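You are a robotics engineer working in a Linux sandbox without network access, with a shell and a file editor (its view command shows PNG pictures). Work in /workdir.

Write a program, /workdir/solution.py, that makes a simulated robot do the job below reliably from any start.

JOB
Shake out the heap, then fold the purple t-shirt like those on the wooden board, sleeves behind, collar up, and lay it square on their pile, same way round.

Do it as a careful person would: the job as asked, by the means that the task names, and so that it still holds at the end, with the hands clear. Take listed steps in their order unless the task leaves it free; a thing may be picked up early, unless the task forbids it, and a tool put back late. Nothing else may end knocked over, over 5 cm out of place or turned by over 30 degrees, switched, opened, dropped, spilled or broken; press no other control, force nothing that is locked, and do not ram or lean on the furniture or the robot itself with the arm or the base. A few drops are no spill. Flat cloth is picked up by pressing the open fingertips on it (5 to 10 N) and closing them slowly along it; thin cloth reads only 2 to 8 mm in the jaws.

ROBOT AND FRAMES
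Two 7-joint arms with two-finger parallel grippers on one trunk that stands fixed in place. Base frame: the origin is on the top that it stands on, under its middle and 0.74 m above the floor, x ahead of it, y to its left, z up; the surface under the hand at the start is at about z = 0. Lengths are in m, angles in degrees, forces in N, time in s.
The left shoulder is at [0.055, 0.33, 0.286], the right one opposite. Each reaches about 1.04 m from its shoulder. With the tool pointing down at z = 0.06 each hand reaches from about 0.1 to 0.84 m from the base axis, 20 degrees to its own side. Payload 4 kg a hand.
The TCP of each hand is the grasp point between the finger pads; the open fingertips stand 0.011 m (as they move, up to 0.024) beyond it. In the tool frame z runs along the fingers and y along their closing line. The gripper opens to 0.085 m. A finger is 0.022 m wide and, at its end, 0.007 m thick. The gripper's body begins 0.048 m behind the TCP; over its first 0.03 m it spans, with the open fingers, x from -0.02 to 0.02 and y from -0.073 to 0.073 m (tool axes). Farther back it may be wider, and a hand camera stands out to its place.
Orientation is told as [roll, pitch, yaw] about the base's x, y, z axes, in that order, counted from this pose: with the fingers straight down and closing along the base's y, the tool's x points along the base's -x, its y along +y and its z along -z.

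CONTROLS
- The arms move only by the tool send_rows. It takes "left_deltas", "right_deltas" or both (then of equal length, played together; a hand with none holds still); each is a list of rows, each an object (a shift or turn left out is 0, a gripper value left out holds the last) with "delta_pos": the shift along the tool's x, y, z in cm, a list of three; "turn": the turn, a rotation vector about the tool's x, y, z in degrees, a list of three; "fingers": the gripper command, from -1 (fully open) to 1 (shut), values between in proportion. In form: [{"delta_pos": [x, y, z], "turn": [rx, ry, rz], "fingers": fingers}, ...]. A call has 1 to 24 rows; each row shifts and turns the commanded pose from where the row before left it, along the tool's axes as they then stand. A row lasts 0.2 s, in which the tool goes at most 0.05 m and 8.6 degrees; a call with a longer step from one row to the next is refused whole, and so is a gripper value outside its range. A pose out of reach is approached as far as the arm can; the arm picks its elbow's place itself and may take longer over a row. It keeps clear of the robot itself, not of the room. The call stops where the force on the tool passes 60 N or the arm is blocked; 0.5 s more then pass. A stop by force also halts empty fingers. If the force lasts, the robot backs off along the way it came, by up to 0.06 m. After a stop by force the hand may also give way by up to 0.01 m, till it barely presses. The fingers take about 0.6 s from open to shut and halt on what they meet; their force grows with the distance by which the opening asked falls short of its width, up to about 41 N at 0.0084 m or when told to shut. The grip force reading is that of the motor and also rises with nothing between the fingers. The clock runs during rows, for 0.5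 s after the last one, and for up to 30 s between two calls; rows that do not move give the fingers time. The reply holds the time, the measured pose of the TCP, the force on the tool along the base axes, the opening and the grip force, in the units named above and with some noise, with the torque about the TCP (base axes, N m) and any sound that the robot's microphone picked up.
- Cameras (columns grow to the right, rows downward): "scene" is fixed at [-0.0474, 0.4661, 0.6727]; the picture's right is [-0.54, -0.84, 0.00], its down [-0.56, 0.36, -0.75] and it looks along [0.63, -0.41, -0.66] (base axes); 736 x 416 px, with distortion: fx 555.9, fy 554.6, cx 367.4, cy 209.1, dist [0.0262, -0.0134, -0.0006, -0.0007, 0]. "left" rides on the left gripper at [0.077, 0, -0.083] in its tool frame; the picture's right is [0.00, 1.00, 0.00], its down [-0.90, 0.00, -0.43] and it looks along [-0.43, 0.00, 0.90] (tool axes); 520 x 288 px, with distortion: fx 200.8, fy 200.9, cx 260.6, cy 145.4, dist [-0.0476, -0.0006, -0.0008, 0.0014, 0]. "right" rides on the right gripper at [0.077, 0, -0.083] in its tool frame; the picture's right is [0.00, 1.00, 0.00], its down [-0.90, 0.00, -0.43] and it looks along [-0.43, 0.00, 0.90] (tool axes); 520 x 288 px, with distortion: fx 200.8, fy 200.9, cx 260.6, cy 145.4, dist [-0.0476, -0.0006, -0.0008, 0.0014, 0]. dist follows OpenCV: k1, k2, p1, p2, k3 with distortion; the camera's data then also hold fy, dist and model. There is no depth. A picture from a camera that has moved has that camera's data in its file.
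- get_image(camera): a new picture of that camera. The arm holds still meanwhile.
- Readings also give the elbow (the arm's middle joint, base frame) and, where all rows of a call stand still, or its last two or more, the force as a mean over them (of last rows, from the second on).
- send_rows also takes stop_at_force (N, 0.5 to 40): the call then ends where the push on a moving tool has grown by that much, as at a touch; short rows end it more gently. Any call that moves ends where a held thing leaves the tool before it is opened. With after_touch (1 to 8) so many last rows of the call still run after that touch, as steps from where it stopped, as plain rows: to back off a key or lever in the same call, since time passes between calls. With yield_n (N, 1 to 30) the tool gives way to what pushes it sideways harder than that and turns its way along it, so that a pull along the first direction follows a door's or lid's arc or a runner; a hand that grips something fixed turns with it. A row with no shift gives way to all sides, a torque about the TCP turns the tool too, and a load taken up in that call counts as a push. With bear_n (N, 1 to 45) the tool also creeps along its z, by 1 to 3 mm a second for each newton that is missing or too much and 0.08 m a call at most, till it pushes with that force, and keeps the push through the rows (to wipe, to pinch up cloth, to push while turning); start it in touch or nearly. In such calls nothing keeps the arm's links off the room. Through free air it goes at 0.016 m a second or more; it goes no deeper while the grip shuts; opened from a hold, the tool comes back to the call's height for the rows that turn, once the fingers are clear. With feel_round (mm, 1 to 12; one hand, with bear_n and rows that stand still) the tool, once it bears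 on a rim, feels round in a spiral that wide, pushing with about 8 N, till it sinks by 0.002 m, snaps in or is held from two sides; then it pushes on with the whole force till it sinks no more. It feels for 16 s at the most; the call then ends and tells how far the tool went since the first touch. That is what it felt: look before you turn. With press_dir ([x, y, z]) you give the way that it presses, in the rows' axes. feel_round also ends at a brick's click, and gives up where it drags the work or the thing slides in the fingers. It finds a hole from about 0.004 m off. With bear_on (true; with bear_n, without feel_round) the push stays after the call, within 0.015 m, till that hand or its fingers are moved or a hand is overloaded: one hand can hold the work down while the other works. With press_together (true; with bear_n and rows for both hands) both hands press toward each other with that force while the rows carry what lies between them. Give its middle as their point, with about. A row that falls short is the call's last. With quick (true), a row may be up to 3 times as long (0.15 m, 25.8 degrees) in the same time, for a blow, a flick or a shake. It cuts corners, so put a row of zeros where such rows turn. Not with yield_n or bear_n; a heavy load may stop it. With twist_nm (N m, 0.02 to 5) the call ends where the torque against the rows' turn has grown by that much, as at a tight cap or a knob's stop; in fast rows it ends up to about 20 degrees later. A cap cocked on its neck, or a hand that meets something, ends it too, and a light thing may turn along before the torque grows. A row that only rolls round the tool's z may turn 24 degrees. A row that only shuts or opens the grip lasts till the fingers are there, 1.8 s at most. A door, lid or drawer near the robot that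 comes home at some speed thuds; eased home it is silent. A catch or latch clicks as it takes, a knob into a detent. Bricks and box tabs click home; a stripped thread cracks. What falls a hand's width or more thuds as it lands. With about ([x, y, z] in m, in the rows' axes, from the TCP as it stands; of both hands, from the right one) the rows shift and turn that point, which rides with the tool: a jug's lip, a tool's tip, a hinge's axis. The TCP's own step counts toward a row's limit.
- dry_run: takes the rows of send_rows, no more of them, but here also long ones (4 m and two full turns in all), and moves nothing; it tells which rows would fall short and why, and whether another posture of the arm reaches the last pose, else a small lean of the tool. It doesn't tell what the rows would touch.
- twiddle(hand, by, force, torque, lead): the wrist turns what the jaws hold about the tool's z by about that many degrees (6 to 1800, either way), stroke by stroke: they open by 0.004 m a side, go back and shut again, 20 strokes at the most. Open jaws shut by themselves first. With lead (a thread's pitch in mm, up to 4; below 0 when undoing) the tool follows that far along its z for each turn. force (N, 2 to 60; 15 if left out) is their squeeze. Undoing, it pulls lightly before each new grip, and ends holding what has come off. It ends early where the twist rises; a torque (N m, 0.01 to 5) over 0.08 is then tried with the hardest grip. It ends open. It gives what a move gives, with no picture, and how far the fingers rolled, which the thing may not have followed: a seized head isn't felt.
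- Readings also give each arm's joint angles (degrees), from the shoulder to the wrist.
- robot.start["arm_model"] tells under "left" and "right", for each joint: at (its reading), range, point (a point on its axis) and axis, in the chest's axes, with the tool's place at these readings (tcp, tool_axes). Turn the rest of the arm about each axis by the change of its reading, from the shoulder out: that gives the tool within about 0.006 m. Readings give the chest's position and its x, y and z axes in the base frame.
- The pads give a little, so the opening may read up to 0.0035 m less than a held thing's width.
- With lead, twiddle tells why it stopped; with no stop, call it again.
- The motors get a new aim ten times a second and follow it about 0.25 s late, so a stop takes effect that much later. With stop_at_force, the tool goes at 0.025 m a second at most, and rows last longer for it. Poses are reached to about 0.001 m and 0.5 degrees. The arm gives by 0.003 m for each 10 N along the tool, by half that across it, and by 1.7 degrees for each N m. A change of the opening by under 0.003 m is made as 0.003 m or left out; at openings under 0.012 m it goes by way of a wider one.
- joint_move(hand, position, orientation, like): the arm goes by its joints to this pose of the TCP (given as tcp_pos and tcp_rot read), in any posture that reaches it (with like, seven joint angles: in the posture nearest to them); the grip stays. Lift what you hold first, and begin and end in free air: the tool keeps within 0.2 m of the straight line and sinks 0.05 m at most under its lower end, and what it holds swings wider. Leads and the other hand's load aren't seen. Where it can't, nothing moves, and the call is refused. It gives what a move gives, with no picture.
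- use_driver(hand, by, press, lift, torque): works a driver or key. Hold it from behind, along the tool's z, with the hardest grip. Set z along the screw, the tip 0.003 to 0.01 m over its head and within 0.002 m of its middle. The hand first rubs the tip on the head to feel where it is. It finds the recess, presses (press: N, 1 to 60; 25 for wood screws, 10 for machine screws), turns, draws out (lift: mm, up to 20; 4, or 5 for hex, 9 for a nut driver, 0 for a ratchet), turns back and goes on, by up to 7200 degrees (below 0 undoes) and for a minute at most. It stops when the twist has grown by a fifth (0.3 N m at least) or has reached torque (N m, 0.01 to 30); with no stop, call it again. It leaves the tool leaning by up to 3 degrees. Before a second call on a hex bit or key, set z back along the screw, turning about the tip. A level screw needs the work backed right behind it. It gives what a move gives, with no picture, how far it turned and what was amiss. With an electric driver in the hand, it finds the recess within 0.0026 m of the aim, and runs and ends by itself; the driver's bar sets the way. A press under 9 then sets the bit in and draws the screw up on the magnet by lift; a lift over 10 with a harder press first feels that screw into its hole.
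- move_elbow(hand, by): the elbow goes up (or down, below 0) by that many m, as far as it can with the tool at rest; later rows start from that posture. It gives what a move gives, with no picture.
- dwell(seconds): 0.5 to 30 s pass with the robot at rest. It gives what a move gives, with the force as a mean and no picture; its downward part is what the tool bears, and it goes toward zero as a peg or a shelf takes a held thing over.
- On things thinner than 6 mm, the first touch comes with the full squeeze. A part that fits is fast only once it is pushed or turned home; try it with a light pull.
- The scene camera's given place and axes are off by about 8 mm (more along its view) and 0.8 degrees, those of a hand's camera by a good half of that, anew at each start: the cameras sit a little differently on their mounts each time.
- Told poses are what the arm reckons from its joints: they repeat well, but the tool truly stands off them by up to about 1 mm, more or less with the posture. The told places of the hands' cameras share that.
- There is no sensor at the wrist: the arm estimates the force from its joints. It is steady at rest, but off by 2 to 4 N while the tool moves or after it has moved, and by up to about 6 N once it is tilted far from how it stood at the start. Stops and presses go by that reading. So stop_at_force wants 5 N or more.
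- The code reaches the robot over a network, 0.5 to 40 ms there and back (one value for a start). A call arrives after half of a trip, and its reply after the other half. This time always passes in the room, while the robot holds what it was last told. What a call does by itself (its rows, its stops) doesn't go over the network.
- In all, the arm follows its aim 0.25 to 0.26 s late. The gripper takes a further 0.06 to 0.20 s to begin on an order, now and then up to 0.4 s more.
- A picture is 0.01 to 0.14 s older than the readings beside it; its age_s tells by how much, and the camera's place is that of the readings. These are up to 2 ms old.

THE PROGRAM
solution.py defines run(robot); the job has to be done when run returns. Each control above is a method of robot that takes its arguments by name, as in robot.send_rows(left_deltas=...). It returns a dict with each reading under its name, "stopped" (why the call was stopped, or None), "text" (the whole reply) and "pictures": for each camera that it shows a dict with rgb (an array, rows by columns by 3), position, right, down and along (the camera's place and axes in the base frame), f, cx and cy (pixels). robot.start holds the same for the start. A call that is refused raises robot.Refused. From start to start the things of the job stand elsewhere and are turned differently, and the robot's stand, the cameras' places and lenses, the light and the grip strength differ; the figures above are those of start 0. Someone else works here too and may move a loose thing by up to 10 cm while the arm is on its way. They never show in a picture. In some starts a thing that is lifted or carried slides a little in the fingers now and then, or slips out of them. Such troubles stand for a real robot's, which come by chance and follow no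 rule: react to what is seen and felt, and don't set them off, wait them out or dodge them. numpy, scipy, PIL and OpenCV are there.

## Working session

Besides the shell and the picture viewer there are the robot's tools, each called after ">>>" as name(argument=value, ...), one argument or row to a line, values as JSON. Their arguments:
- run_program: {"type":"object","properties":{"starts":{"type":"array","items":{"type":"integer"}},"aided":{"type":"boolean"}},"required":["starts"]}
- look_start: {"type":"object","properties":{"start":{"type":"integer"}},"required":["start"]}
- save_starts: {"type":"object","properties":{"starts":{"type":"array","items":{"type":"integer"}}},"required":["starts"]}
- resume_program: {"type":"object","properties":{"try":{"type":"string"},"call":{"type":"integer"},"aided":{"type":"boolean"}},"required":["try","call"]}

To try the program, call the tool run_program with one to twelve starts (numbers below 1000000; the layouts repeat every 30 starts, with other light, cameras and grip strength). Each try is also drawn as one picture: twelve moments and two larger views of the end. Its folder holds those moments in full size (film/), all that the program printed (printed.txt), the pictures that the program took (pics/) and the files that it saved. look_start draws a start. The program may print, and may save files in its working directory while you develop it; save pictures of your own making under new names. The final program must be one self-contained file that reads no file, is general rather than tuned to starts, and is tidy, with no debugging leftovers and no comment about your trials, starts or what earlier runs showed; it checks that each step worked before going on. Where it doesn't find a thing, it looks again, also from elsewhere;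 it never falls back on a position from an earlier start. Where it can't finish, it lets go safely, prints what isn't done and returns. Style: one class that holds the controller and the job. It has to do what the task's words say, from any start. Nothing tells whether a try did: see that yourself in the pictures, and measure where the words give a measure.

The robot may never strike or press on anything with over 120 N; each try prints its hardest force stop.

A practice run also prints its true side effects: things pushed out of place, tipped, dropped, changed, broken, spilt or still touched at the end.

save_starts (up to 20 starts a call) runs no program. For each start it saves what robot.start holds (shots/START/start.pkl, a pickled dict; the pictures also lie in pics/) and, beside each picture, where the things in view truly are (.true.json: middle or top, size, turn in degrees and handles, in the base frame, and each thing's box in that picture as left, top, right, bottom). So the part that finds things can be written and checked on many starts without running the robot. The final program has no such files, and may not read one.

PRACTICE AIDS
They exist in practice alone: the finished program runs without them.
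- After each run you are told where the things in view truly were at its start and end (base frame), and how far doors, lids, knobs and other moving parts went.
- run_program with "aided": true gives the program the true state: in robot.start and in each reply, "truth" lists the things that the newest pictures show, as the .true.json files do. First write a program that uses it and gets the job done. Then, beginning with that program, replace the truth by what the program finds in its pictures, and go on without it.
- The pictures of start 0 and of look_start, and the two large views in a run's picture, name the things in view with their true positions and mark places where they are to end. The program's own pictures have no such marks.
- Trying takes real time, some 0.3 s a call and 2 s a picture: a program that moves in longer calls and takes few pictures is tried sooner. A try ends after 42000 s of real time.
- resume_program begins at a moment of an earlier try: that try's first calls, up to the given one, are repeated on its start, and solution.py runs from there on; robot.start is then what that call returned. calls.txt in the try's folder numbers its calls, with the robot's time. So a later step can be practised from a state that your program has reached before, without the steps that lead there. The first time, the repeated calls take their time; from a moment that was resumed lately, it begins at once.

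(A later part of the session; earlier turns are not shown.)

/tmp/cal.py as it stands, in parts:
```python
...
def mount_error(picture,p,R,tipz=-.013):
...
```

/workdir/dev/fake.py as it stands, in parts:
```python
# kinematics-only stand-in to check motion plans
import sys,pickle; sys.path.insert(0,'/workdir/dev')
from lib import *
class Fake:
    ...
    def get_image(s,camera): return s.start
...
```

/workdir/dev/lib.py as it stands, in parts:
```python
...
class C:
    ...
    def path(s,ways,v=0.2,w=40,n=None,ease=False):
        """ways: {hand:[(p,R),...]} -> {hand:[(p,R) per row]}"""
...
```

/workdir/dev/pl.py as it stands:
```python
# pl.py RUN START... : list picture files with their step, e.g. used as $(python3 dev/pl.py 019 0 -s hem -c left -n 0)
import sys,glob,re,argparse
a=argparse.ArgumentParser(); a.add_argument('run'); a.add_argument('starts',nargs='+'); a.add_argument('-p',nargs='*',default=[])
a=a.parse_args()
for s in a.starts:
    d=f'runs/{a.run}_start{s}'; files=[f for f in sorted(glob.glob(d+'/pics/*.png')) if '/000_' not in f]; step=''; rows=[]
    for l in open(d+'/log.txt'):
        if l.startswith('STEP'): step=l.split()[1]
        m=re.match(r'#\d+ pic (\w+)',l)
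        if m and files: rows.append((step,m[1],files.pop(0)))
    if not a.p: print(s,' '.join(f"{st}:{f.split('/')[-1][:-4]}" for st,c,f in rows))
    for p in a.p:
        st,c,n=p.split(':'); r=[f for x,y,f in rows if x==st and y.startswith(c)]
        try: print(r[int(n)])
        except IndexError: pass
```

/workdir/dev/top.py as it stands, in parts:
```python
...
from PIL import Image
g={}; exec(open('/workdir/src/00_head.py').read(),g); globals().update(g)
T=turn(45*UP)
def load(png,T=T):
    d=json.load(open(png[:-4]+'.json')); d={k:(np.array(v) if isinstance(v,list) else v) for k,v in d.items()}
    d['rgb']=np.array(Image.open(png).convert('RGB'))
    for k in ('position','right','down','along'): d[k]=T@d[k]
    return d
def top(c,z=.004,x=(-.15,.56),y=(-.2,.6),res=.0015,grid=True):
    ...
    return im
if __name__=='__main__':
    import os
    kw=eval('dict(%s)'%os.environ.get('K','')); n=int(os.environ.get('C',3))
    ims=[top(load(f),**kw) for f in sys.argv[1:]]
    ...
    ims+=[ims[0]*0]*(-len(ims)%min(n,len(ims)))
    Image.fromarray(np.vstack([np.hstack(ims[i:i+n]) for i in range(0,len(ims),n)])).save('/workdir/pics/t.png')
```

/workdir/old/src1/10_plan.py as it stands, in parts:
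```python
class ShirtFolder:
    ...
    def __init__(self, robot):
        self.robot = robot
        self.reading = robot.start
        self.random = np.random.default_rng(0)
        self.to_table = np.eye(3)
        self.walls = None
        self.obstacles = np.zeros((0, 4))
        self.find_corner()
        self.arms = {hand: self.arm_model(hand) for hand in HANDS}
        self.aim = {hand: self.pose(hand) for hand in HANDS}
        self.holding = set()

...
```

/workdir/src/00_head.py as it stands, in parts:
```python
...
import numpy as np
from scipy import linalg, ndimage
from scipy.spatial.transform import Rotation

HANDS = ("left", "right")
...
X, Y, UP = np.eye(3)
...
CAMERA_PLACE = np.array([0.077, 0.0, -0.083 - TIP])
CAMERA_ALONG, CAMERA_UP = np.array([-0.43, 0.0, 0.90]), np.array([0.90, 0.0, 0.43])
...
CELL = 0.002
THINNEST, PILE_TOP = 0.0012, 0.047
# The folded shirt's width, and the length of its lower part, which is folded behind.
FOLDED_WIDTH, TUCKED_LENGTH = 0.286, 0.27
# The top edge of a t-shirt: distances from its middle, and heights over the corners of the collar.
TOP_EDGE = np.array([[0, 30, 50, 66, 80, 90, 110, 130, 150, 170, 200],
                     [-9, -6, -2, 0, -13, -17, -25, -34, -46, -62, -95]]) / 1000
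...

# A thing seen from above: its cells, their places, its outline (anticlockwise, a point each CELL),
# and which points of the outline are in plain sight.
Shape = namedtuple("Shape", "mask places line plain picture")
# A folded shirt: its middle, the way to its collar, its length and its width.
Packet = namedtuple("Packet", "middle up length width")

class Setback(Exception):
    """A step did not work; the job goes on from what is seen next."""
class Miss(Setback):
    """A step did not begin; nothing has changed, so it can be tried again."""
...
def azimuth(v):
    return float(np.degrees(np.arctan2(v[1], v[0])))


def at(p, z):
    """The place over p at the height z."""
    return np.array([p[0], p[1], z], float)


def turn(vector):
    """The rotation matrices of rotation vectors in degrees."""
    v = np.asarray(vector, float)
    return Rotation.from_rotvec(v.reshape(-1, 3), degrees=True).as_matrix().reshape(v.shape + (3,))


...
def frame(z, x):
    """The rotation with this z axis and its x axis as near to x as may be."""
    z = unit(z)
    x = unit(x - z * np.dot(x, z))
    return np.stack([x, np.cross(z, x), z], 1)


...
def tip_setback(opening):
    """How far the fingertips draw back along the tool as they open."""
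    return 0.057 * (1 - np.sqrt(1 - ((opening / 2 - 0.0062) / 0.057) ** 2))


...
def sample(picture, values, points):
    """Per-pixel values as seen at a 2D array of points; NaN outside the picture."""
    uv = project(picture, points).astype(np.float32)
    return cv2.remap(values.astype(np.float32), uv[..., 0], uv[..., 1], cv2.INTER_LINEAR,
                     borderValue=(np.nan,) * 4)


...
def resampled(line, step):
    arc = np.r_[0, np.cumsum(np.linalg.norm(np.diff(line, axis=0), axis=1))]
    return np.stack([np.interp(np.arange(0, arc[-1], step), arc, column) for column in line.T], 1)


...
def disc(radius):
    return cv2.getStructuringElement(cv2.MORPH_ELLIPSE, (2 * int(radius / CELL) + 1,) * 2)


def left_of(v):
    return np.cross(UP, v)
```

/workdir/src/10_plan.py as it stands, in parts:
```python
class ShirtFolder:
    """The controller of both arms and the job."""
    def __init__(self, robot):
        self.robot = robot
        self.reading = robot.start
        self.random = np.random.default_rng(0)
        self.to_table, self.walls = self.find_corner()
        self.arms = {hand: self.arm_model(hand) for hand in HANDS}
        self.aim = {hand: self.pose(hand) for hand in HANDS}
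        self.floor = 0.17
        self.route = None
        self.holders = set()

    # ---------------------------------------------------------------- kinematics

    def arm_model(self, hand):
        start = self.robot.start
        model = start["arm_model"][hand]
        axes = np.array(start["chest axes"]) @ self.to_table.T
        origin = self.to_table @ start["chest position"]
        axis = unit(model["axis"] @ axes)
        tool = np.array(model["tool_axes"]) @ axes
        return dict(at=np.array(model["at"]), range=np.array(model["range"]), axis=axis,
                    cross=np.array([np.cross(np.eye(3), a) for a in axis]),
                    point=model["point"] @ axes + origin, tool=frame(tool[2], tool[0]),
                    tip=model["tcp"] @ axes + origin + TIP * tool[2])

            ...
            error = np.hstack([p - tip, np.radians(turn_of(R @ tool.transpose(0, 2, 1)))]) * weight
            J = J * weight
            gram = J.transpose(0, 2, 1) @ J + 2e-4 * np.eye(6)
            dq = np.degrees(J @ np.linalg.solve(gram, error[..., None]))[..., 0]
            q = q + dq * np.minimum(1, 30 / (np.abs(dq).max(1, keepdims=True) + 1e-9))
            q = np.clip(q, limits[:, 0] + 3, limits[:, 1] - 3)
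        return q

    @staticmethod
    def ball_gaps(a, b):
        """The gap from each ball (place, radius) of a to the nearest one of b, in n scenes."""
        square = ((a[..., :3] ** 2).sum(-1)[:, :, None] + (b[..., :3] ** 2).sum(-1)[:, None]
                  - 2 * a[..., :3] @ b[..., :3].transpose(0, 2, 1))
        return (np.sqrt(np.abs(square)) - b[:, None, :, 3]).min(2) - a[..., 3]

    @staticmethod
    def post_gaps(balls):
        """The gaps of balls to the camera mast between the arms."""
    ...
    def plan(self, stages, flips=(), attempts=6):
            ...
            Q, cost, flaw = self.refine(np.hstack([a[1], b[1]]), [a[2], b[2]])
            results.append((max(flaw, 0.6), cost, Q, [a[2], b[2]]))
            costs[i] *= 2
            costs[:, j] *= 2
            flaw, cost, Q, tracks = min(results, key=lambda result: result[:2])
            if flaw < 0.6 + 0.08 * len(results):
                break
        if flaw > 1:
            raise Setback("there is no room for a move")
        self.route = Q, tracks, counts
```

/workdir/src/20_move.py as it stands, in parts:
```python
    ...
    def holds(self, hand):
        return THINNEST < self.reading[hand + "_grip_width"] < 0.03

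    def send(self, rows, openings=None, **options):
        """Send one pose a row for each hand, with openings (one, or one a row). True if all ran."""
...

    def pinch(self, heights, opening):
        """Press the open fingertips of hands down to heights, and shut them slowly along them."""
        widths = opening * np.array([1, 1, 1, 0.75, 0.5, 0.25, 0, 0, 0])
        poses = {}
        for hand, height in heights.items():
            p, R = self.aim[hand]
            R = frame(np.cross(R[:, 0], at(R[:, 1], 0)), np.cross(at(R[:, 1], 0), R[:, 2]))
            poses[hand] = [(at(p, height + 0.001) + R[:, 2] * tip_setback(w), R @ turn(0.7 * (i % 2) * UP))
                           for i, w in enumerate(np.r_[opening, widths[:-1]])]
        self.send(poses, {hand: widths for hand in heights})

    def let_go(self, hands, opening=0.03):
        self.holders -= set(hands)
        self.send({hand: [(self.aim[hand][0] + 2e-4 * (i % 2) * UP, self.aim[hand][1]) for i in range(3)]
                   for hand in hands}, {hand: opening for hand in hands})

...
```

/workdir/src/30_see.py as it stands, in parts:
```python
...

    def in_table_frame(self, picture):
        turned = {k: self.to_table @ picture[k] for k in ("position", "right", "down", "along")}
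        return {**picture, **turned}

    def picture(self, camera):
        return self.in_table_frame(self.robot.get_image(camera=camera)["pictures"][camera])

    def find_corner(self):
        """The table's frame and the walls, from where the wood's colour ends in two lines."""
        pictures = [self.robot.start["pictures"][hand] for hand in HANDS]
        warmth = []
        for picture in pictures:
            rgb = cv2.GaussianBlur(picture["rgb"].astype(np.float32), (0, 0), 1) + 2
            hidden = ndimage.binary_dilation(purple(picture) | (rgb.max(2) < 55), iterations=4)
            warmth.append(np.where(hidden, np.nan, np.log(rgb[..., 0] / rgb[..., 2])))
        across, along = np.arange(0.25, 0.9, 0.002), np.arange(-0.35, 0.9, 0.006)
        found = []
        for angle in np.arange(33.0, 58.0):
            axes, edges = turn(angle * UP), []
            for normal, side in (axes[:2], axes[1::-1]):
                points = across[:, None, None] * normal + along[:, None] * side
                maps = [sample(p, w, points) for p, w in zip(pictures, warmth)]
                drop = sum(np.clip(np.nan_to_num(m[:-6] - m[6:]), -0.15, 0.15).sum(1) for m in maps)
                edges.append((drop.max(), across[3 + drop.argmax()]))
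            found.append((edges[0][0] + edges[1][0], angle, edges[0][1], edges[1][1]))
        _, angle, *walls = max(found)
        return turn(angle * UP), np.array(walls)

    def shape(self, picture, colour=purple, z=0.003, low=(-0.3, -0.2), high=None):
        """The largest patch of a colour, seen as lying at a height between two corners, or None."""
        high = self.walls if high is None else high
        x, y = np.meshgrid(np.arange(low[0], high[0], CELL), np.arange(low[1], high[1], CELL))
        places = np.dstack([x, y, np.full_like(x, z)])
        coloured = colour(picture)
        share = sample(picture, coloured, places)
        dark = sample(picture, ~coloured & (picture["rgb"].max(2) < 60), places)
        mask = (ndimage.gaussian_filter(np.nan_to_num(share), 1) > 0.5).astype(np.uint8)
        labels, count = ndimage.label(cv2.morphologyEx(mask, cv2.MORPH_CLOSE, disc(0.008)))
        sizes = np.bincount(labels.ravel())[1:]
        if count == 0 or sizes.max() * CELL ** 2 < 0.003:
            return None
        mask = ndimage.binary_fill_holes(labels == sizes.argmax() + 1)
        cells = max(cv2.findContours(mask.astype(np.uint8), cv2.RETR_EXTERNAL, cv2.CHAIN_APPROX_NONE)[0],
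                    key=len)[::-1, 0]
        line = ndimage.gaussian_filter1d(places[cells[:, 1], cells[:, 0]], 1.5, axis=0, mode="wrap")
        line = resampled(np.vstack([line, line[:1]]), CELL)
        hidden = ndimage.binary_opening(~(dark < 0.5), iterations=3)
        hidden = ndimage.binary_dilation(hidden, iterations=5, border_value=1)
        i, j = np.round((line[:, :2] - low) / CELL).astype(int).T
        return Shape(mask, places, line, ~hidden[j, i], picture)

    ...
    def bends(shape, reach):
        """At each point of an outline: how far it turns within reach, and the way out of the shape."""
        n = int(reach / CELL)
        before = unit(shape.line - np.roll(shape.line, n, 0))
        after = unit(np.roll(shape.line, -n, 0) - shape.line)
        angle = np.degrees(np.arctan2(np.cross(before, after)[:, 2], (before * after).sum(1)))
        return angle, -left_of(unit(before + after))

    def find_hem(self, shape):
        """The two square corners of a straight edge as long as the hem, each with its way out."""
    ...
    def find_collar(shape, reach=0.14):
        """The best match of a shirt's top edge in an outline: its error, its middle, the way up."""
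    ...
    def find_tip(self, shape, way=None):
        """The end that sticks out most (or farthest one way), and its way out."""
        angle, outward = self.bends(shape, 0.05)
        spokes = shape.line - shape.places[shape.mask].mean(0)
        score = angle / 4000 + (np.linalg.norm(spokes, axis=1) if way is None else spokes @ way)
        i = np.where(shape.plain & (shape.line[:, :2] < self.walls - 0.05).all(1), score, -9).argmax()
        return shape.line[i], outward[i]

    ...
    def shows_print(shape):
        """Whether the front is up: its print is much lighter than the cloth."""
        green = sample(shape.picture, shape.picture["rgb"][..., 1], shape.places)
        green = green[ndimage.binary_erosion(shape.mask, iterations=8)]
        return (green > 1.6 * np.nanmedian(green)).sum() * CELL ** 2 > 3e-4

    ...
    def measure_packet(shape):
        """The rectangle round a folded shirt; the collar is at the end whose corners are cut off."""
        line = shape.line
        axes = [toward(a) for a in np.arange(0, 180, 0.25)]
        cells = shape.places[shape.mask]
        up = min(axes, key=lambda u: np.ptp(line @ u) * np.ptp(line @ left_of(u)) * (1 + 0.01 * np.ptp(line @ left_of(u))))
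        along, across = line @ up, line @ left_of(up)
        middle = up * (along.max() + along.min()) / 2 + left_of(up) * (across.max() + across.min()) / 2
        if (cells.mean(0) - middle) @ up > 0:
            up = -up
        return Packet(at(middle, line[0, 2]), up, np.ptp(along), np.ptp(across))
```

```bash
cd /workdir && cp -r src old/src_ctx5
python3 - <<'E'
import re
def sub(f,a,b):
    s=open(f).read(); assert s.count(a)==1,(f,a,s.count(a)); open(f,'w').write(s.replace(a,b))
h='src/00_head.py'
sub(h,'from scipy import linalg, ndimage\n','from scipy import linalg, ndimage\nfrom scipy.spatial import KDTree\n')
sub(h,'''# The folded shirt's width, and the length of its lower part, which is folded behind.
FOLDED_WIDTH, TUCKED_LENGTH = 0.286, 0.27
''','''# The folded shirt's size, and the length of its lower part, which is folded behind.
FOLDED_LENGTH, FOLDED_WIDTH, TUCKED_LENGTH = 0.36, 0.284, 0.27
ROUNDS = 8
''')
sub(h,'''

# A thing seen from above: its cells, their places, its outline (anticlockwise, a point each CELL),
# and which points of the outline are in plain sight.
Shape = namedtuple("Shape", "mask places line plain picture")''','''# A thing seen from above: the places of its cells, its outline (anticlockwise, a point each CELL),
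# which points of the outline are in plain sight, and the area of other colours within it.
Shape = namedtuple("Shape", "cells line plain print_area")''')
p='src/10_plan.py'
sub(p,'''        self.to_table, self.walls = self.find_corner()
''','''        self.to_table = np.eye(3)
        self.mount_errors = {hand: self.mount_error(hand) for hand in HANDS}
        self.to_table, self.walls = self.find_corner()
''')
sub(p,'''        self.holders = set()
''','''        self.holders = set()
        self.sleeve_side = None
''')
sub(p,'raise Setback("there is no room for a move")','raise Miss("there is no room for a move")')
m='src/20_move.py'
s=open(m).read(); a=s.index('    def pinch('); b=s.index('    def let_go(')
s=s[:a]+'''    def pinch(self, places, opening):
        """Press the open fingertips of hands down on places, and shut them slowly along the cloth."""
        widths = opening * np.array([1, 1, 1, 1, 1, 0.75, 0.5, 0.25, 0, 0, 0])
        rises = np.r_[0.018, 0.01, np.zeros(9)]
        poses = {}
        for hand, place in places.items():
            R = self.aim[hand][1]
            R = frame(np.cross(R[:, 0], at(R[:, 1], 0)), np.cross(at(R[:, 1], 0), R[:, 2]))
            lowest = place + (0.001 + 0.009 * abs(R[2, 0])) * UP
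            poses[hand] = [(lowest + rise * UP + R[:, 2] * tip_setback(w), R @ turn(0.7 * (i % 2) * UP))
                           for i, (rise, w) in enumerate(zip(rises, np.r_[opening, widths[:-1]]))]
        self.send(poses, {hand: widths for hand in places})

'''+s[b:]
open(m,'w').write(s)
v='src/30_see.py'
s=open(v).read(); a=s.index('    def in_table_frame('); b=s.index('    def find_corner(')
s=s[:a]+'''    def mount_error(self, hand):
        """How far a hand's camera sits off its told place, from where it sees the open fingers."""
        picture, (tip, R) = self.robot.start["pictures"][hand], self.pose(hand)
        shade = np.log(cv2.GaussianBlur(picture["rgb"].max(2).astype(np.float32), (0, 0), 1) + 10)

        def rim(grown):
            half, end = 0.011 + grown, -0.013 + grown
            points = [(x, 0.0436, z) for x in (-half, half) for z in np.linspace(-0.046, -0.017, 8)]
            points += [(x, 0.0436, end) for x in np.linspace(-0.006, 0.006, 8)]
            points += [(0.011, y, end) for y in np.linspace(0.0445, 0.049, 4)]
            return tip + np.vstack([points, np.multiply(points, [1, -1, 1])]) @ R.T

        axes, error = np.array([picture[k] for k in ("right", "down", "along")]), np.zeros(3)
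        for step, n in ((0.002, 9), (0.0004, 5)):
            trials = error + step * np.mgrid[-n:n + 1, -n:n + 1, -n:n + 1].reshape(3, -1).T
            outside, inside = (sample(picture, shade, rim(grown) - (trials @ axes)[:, None])
                               for grown in (0.0012, -0.0012))
            error = trials[np.nansum(np.clip(outside - inside, -0.3, 0.3), 1).argmax()]
        return error

    def picture(self, hand, reply=None):
        """A picture of a hand's camera in the table's frame, with the pixels that the fingers leave free."""
        picture = (reply or self.robot.get_image(camera=hand))["pictures"][hand]
        axes = {k: self.to_table @ picture[k] for k in ("right", "down", "along")}
        position = self.to_table @ picture["position"] + self.mount_errors[hand] @ list(axes.values())
        v, u = np.indices(picture["rgb"].shape[:2])
        aside, low = np.abs(u - picture["cx"]) / picture["f"], (v - picture["cy"]) / picture["f"]
        between = (aside < 4 * self.reading[hand + "_grip_width"] - 0.09) & (low < 0.55)
        return {**picture, **axes, "position": position,
                "free": (low < 0.07) | between | (aside > 0.4 + 1.7 * low)}

'''+s[b:]
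s=s.replace('pictures = [self.robot.start["pictures"][hand] for hand in HANDS]','pictures = [self.picture(hand, self.robot.start) for hand in HANDS]')
a=s.index('    def shape('); b=s.index('    @staticmethod\n    def bends(')
s=s[:a]+'''    def shape(self, pictures, colour=purple, z=0.003, low=(-0.3, -0.2), high=None):
        """The largest patch of a colour, seen as lying at a height between two corners, or None.
        Where pictures overlap, the nearer camera counts."""
        high = self.walls if high is None else high
        x, y = np.meshgrid(np.arange(low[0], high[0], CELL), np.arange(low[1], high[1], CELL))
        places = np.dstack([x, y, np.full_like(x, z)])
        votes, voters = np.moveaxis(sum(
            np.nan_to_num(sample(p, np.dstack([colour(p) & p["free"], p["free"]]), places))
            / np.linalg.norm(places - p["position"], axis=2, keepdims=True) ** 8 for p in pictures), 2, 0)
        coloured = ndimage.gaussian_filter(votes / (voters + 1e-6), 1) > 0.5
        labels, count = ndimage.label(cv2.morphologyEx(coloured.astype(np.uint8), cv2.MORPH_CLOSE, disc(0.008)))
        sizes = np.bincount(labels.ravel())[1:]
        if count == 0 or sizes.max() * CELL ** 2 < 0.002:
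            return None
        mask = ndimage.binary_fill_holes(labels == sizes.argmax() + 1)
        cells = max(cv2.findContours(mask.astype(np.uint8), cv2.RETR_EXTERNAL, cv2.CHAIN_APPROX_NONE)[0],
                    key=len)[::-1, 0]
        line = ndimage.gaussian_filter1d(places[cells[:, 1], cells[:, 0]], 1.5, axis=0, mode="wrap")
        line = resampled(np.vstack([line, line[:1]]), CELL)
        hidden = ndimage.binary_dilation(voters == 0, iterations=3, border_value=1)
        i, j = np.round((line[:, :2] - low) / CELL).astype(int).T
        other = ndimage.binary_erosion(mask, iterations=10) & ~coloured & ~hidden
        return Shape(places[mask], line, ~hidden[j, i], other.sum() * CELL ** 2)

    def seen_close(self, hand, place, shape):
        """A place on the shirt, set right by what the hand sees of the outline from just above it."""
        close = self.shape([self.picture(hand)], low=place[:2] - 0.15, high=place[:2] + 0.15)
        near = close and close.line[close.plain & (np.linalg.norm(close.line - place, axis=1) < 0.06)]
        if close and len(near) > 15:
            shifts = 0.0015 * np.mgrid[-13:14, -13:14, 0:1].reshape(3, -1).T
            gaps = np.minimum(KDTree(shape.line).query(near - shifts[:, None])[0], 0.01).mean(1)
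            best = (gaps + 0.04 * np.linalg.norm(shifts, axis=1)).argmin()
            if gaps[best] < 0.007:
                return place + shifts[best]
        raise Miss("the shirt is not where it was seen")

'''+s[b:]
s=s.replace('shape.places[shape.mask].mean(0)','shape.cells.mean(0)').replace('        cells = shape.places[shape.mask]\n','').replace('(cells.mean(0) - middle)','(shape.cells.mean(0) - middle)')
a=s.index('    @staticmethod\n    def shows_print('); b=s.index('    @staticmethod\n    def measure_packet(')
s=s[:a]+s[b:]
open(v,'w').write(s)
E
cat > dev/see.py <<'E'
# see.py png[+png]... : draw outline + features (calibrated, fused) -> pics/t.png
import sys,os; sys.path.insert(0,'/workdir/dev')
from top import *
import glob,pickle,types
src=''.join(open(f).read() for f in sorted(glob.glob('/workdir/src/[0-8]*.py'))); exec(src,g); globals().update(g)
WALLS={0:(.495,.585),7:(.495,.585),11:(.495,.585),18:(.495,.585),1:(.495,.685),6:(.495,.685),12:(.495,.685),5:(.545,.635),10:(.545,.535),15:(.545,.535),14:(.545,.485)}
for k in (2,3,4,13): WALLS[k]=(.545,.435)
for k in (8,9,16,17,19): WALLS[k]=(.495,.485)
_J={}
def job(f):
    n=int([x for x in f.split('/') if 'start' in x or x.isdigit()][0].split('start')[-1]); d=os.path.dirname(f)
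    if d not in _J:
        c=_J[d]=ShirtFolder.__new__(ShirtFolder); c.to_table=np.eye(3); pics={h:load(f'{d}/000_{h}.png',np.eye(3)) for h in HANDS}
        c.robot=types.SimpleNamespace(start={'pictures':pics}); c.reading={h+'_grip_width':.085 for h in HANDS}
        def pose(h):
            p=pics[h]; R=frame(p['along'],-p['down'])@frame(CAMERA_ALONG,CAMERA_UP).T; return p['position']-R@CAMERA_PLACE,R
        c.pose=pose; c.mount_errors={h:c.mount_error(h) for h in HANDS}
        if n%30 in WALLS: c.walls=np.array(WALLS[n%30])
        else: c.walls=c.find_corner()[1]
        c.to_table=T
    return _J[d]
def pic(f,w=.085):
    c=job(f); h='left' if 'left' in f else 'right'; c.reading[h+'_grip_width']=w
    return c.picture(h,{'pictures':{h:load(f,np.eye(3))}})
if __name__=='__main__':
    kw=dict(x=(-.15,.56),y=(-.2,.6),res=.002); kw.update(eval('dict(%s)'%os.environ.get('K',''))); n=int(os.environ.get('C',4)); ims=[]
    fs=sys.argv[1:]; k=int(os.environ.get('F',1)); w=float(os.environ.get('W',.085))
    for i in range(0,len(fs),k):
        f=fs[i]; c=job(f); ps=[pic(x,w) for x in fs[i:i+k]]; im=top(ps[0],**kw)
        s=c.shape(ps) if 'z' not in kw else c.shape(ps,purple,kw['z'],(-.45,-.95),(.35,-.03))
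        px=lambda q:(int((q[0]-kw['x'][0])/kw['res']),int((kw['y'][1]-q[1])/kw['res']))
        txt=f.split('/')[-3][4:].replace('start','s')+' '+f.split('/')[-1][:-4]
        if s:
            for q,ok in zip(s.line[::3],s.plain[::3]): cv2.circle(im,px(q),0,(0,255,0) if ok else (255,0,0))
            for q,o in c.find_hem(s) or []: cv2.line(im,px(q),px(q+o*.03),(255,0,0),2)
            e,m,u=c.find_collar(s); txt+=' e%.1f a%.0f p%.0f'%(e*1000,azimuth(u),s.print_area*1e4)
            if e<.006:
                for sg in (1,-1): cv2.polylines(im,[np.array([px(m+sg*x*left_of(u)+y*u) for x,y in TOP_EDGE.T])],False,(255,255,0))
        cv2.putText(im,txt,(30,im.shape[0]-6),0,.45,(255,255,255)); ims.append(im)
    ims+=[ims[0]*0]*(-len(ims)%min(n,len(ims)))
    Image.fromarray(np.vstack([np.hstack(ims[i:i+n]) for i in range(0,len(ims),n)])).save('/workdir/pics/t.png')
E
ls runs/019_start0/pics | head -8; F=2 C=4 python3 dev/see.py $(python3 dev/pl.py 019 0 1 5 -p carry:l:0 carry:r:0) $(python3 dev/pl.py 019 2 -p turn:l:0 turn:r:0) $(python3 dev/pl.py 019 2 5 9 10 -p hem:l:0 hem:r:0)
```

```text
000_left.json
000_left.png
000_right.json
000_right.png
000_scene.json
000_scene.png
002_left.json
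002_left.png
```

View /workdir/pics/t.png

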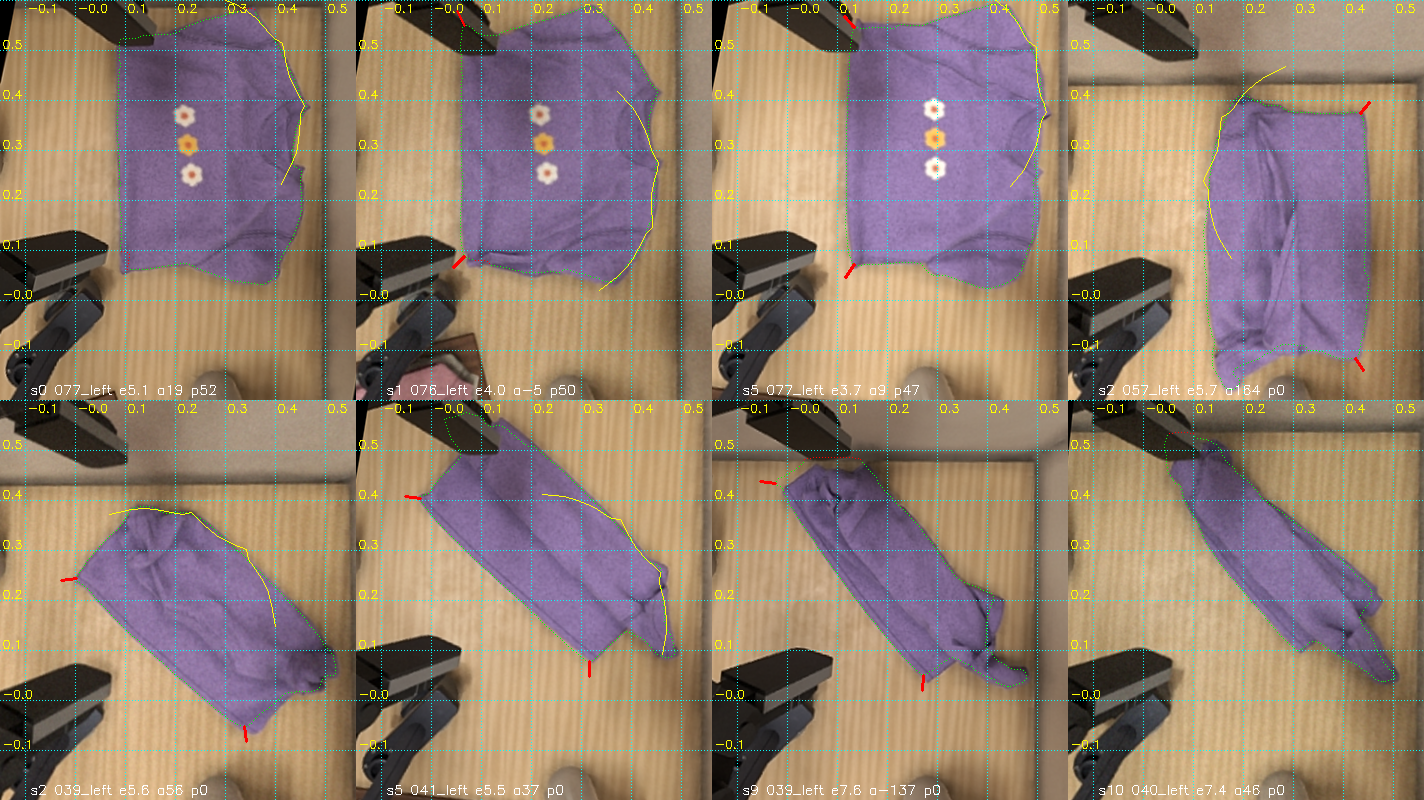

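```bash
cd /workdir && ls src dev old && wc -l src/*
```

```text
dev:
b.sh
body.py
c1.py
dbg.py
dims.py
e1.py
e10.py
e11.py
e12.py
e13.py
e14.py
e2.py
e3.py
e4.py
e5.py
e6.py
e7.py
e8.py
e9.py
f.sh
fake.py
geo.py
j.py
k1.py
k2.py
k3.py
kin.py
lib.py
mk.sh
mont.py
pl.py
postov.py
postpics.py
rep.py
see.py
sheet.sh
t1.py
t2.py
top.py
vis.py
x.py

old:
src1
src_ctx4
src_ctx5

src:
00_head.py
10_plan.py
20_move.py
30_see.py
40_job.py
  191 src/00_head.py
  309 src/10_plan.py
  121 src/20_move.py
  165 src/30_see.py
  214 src/40_job.py
 1000 total
```

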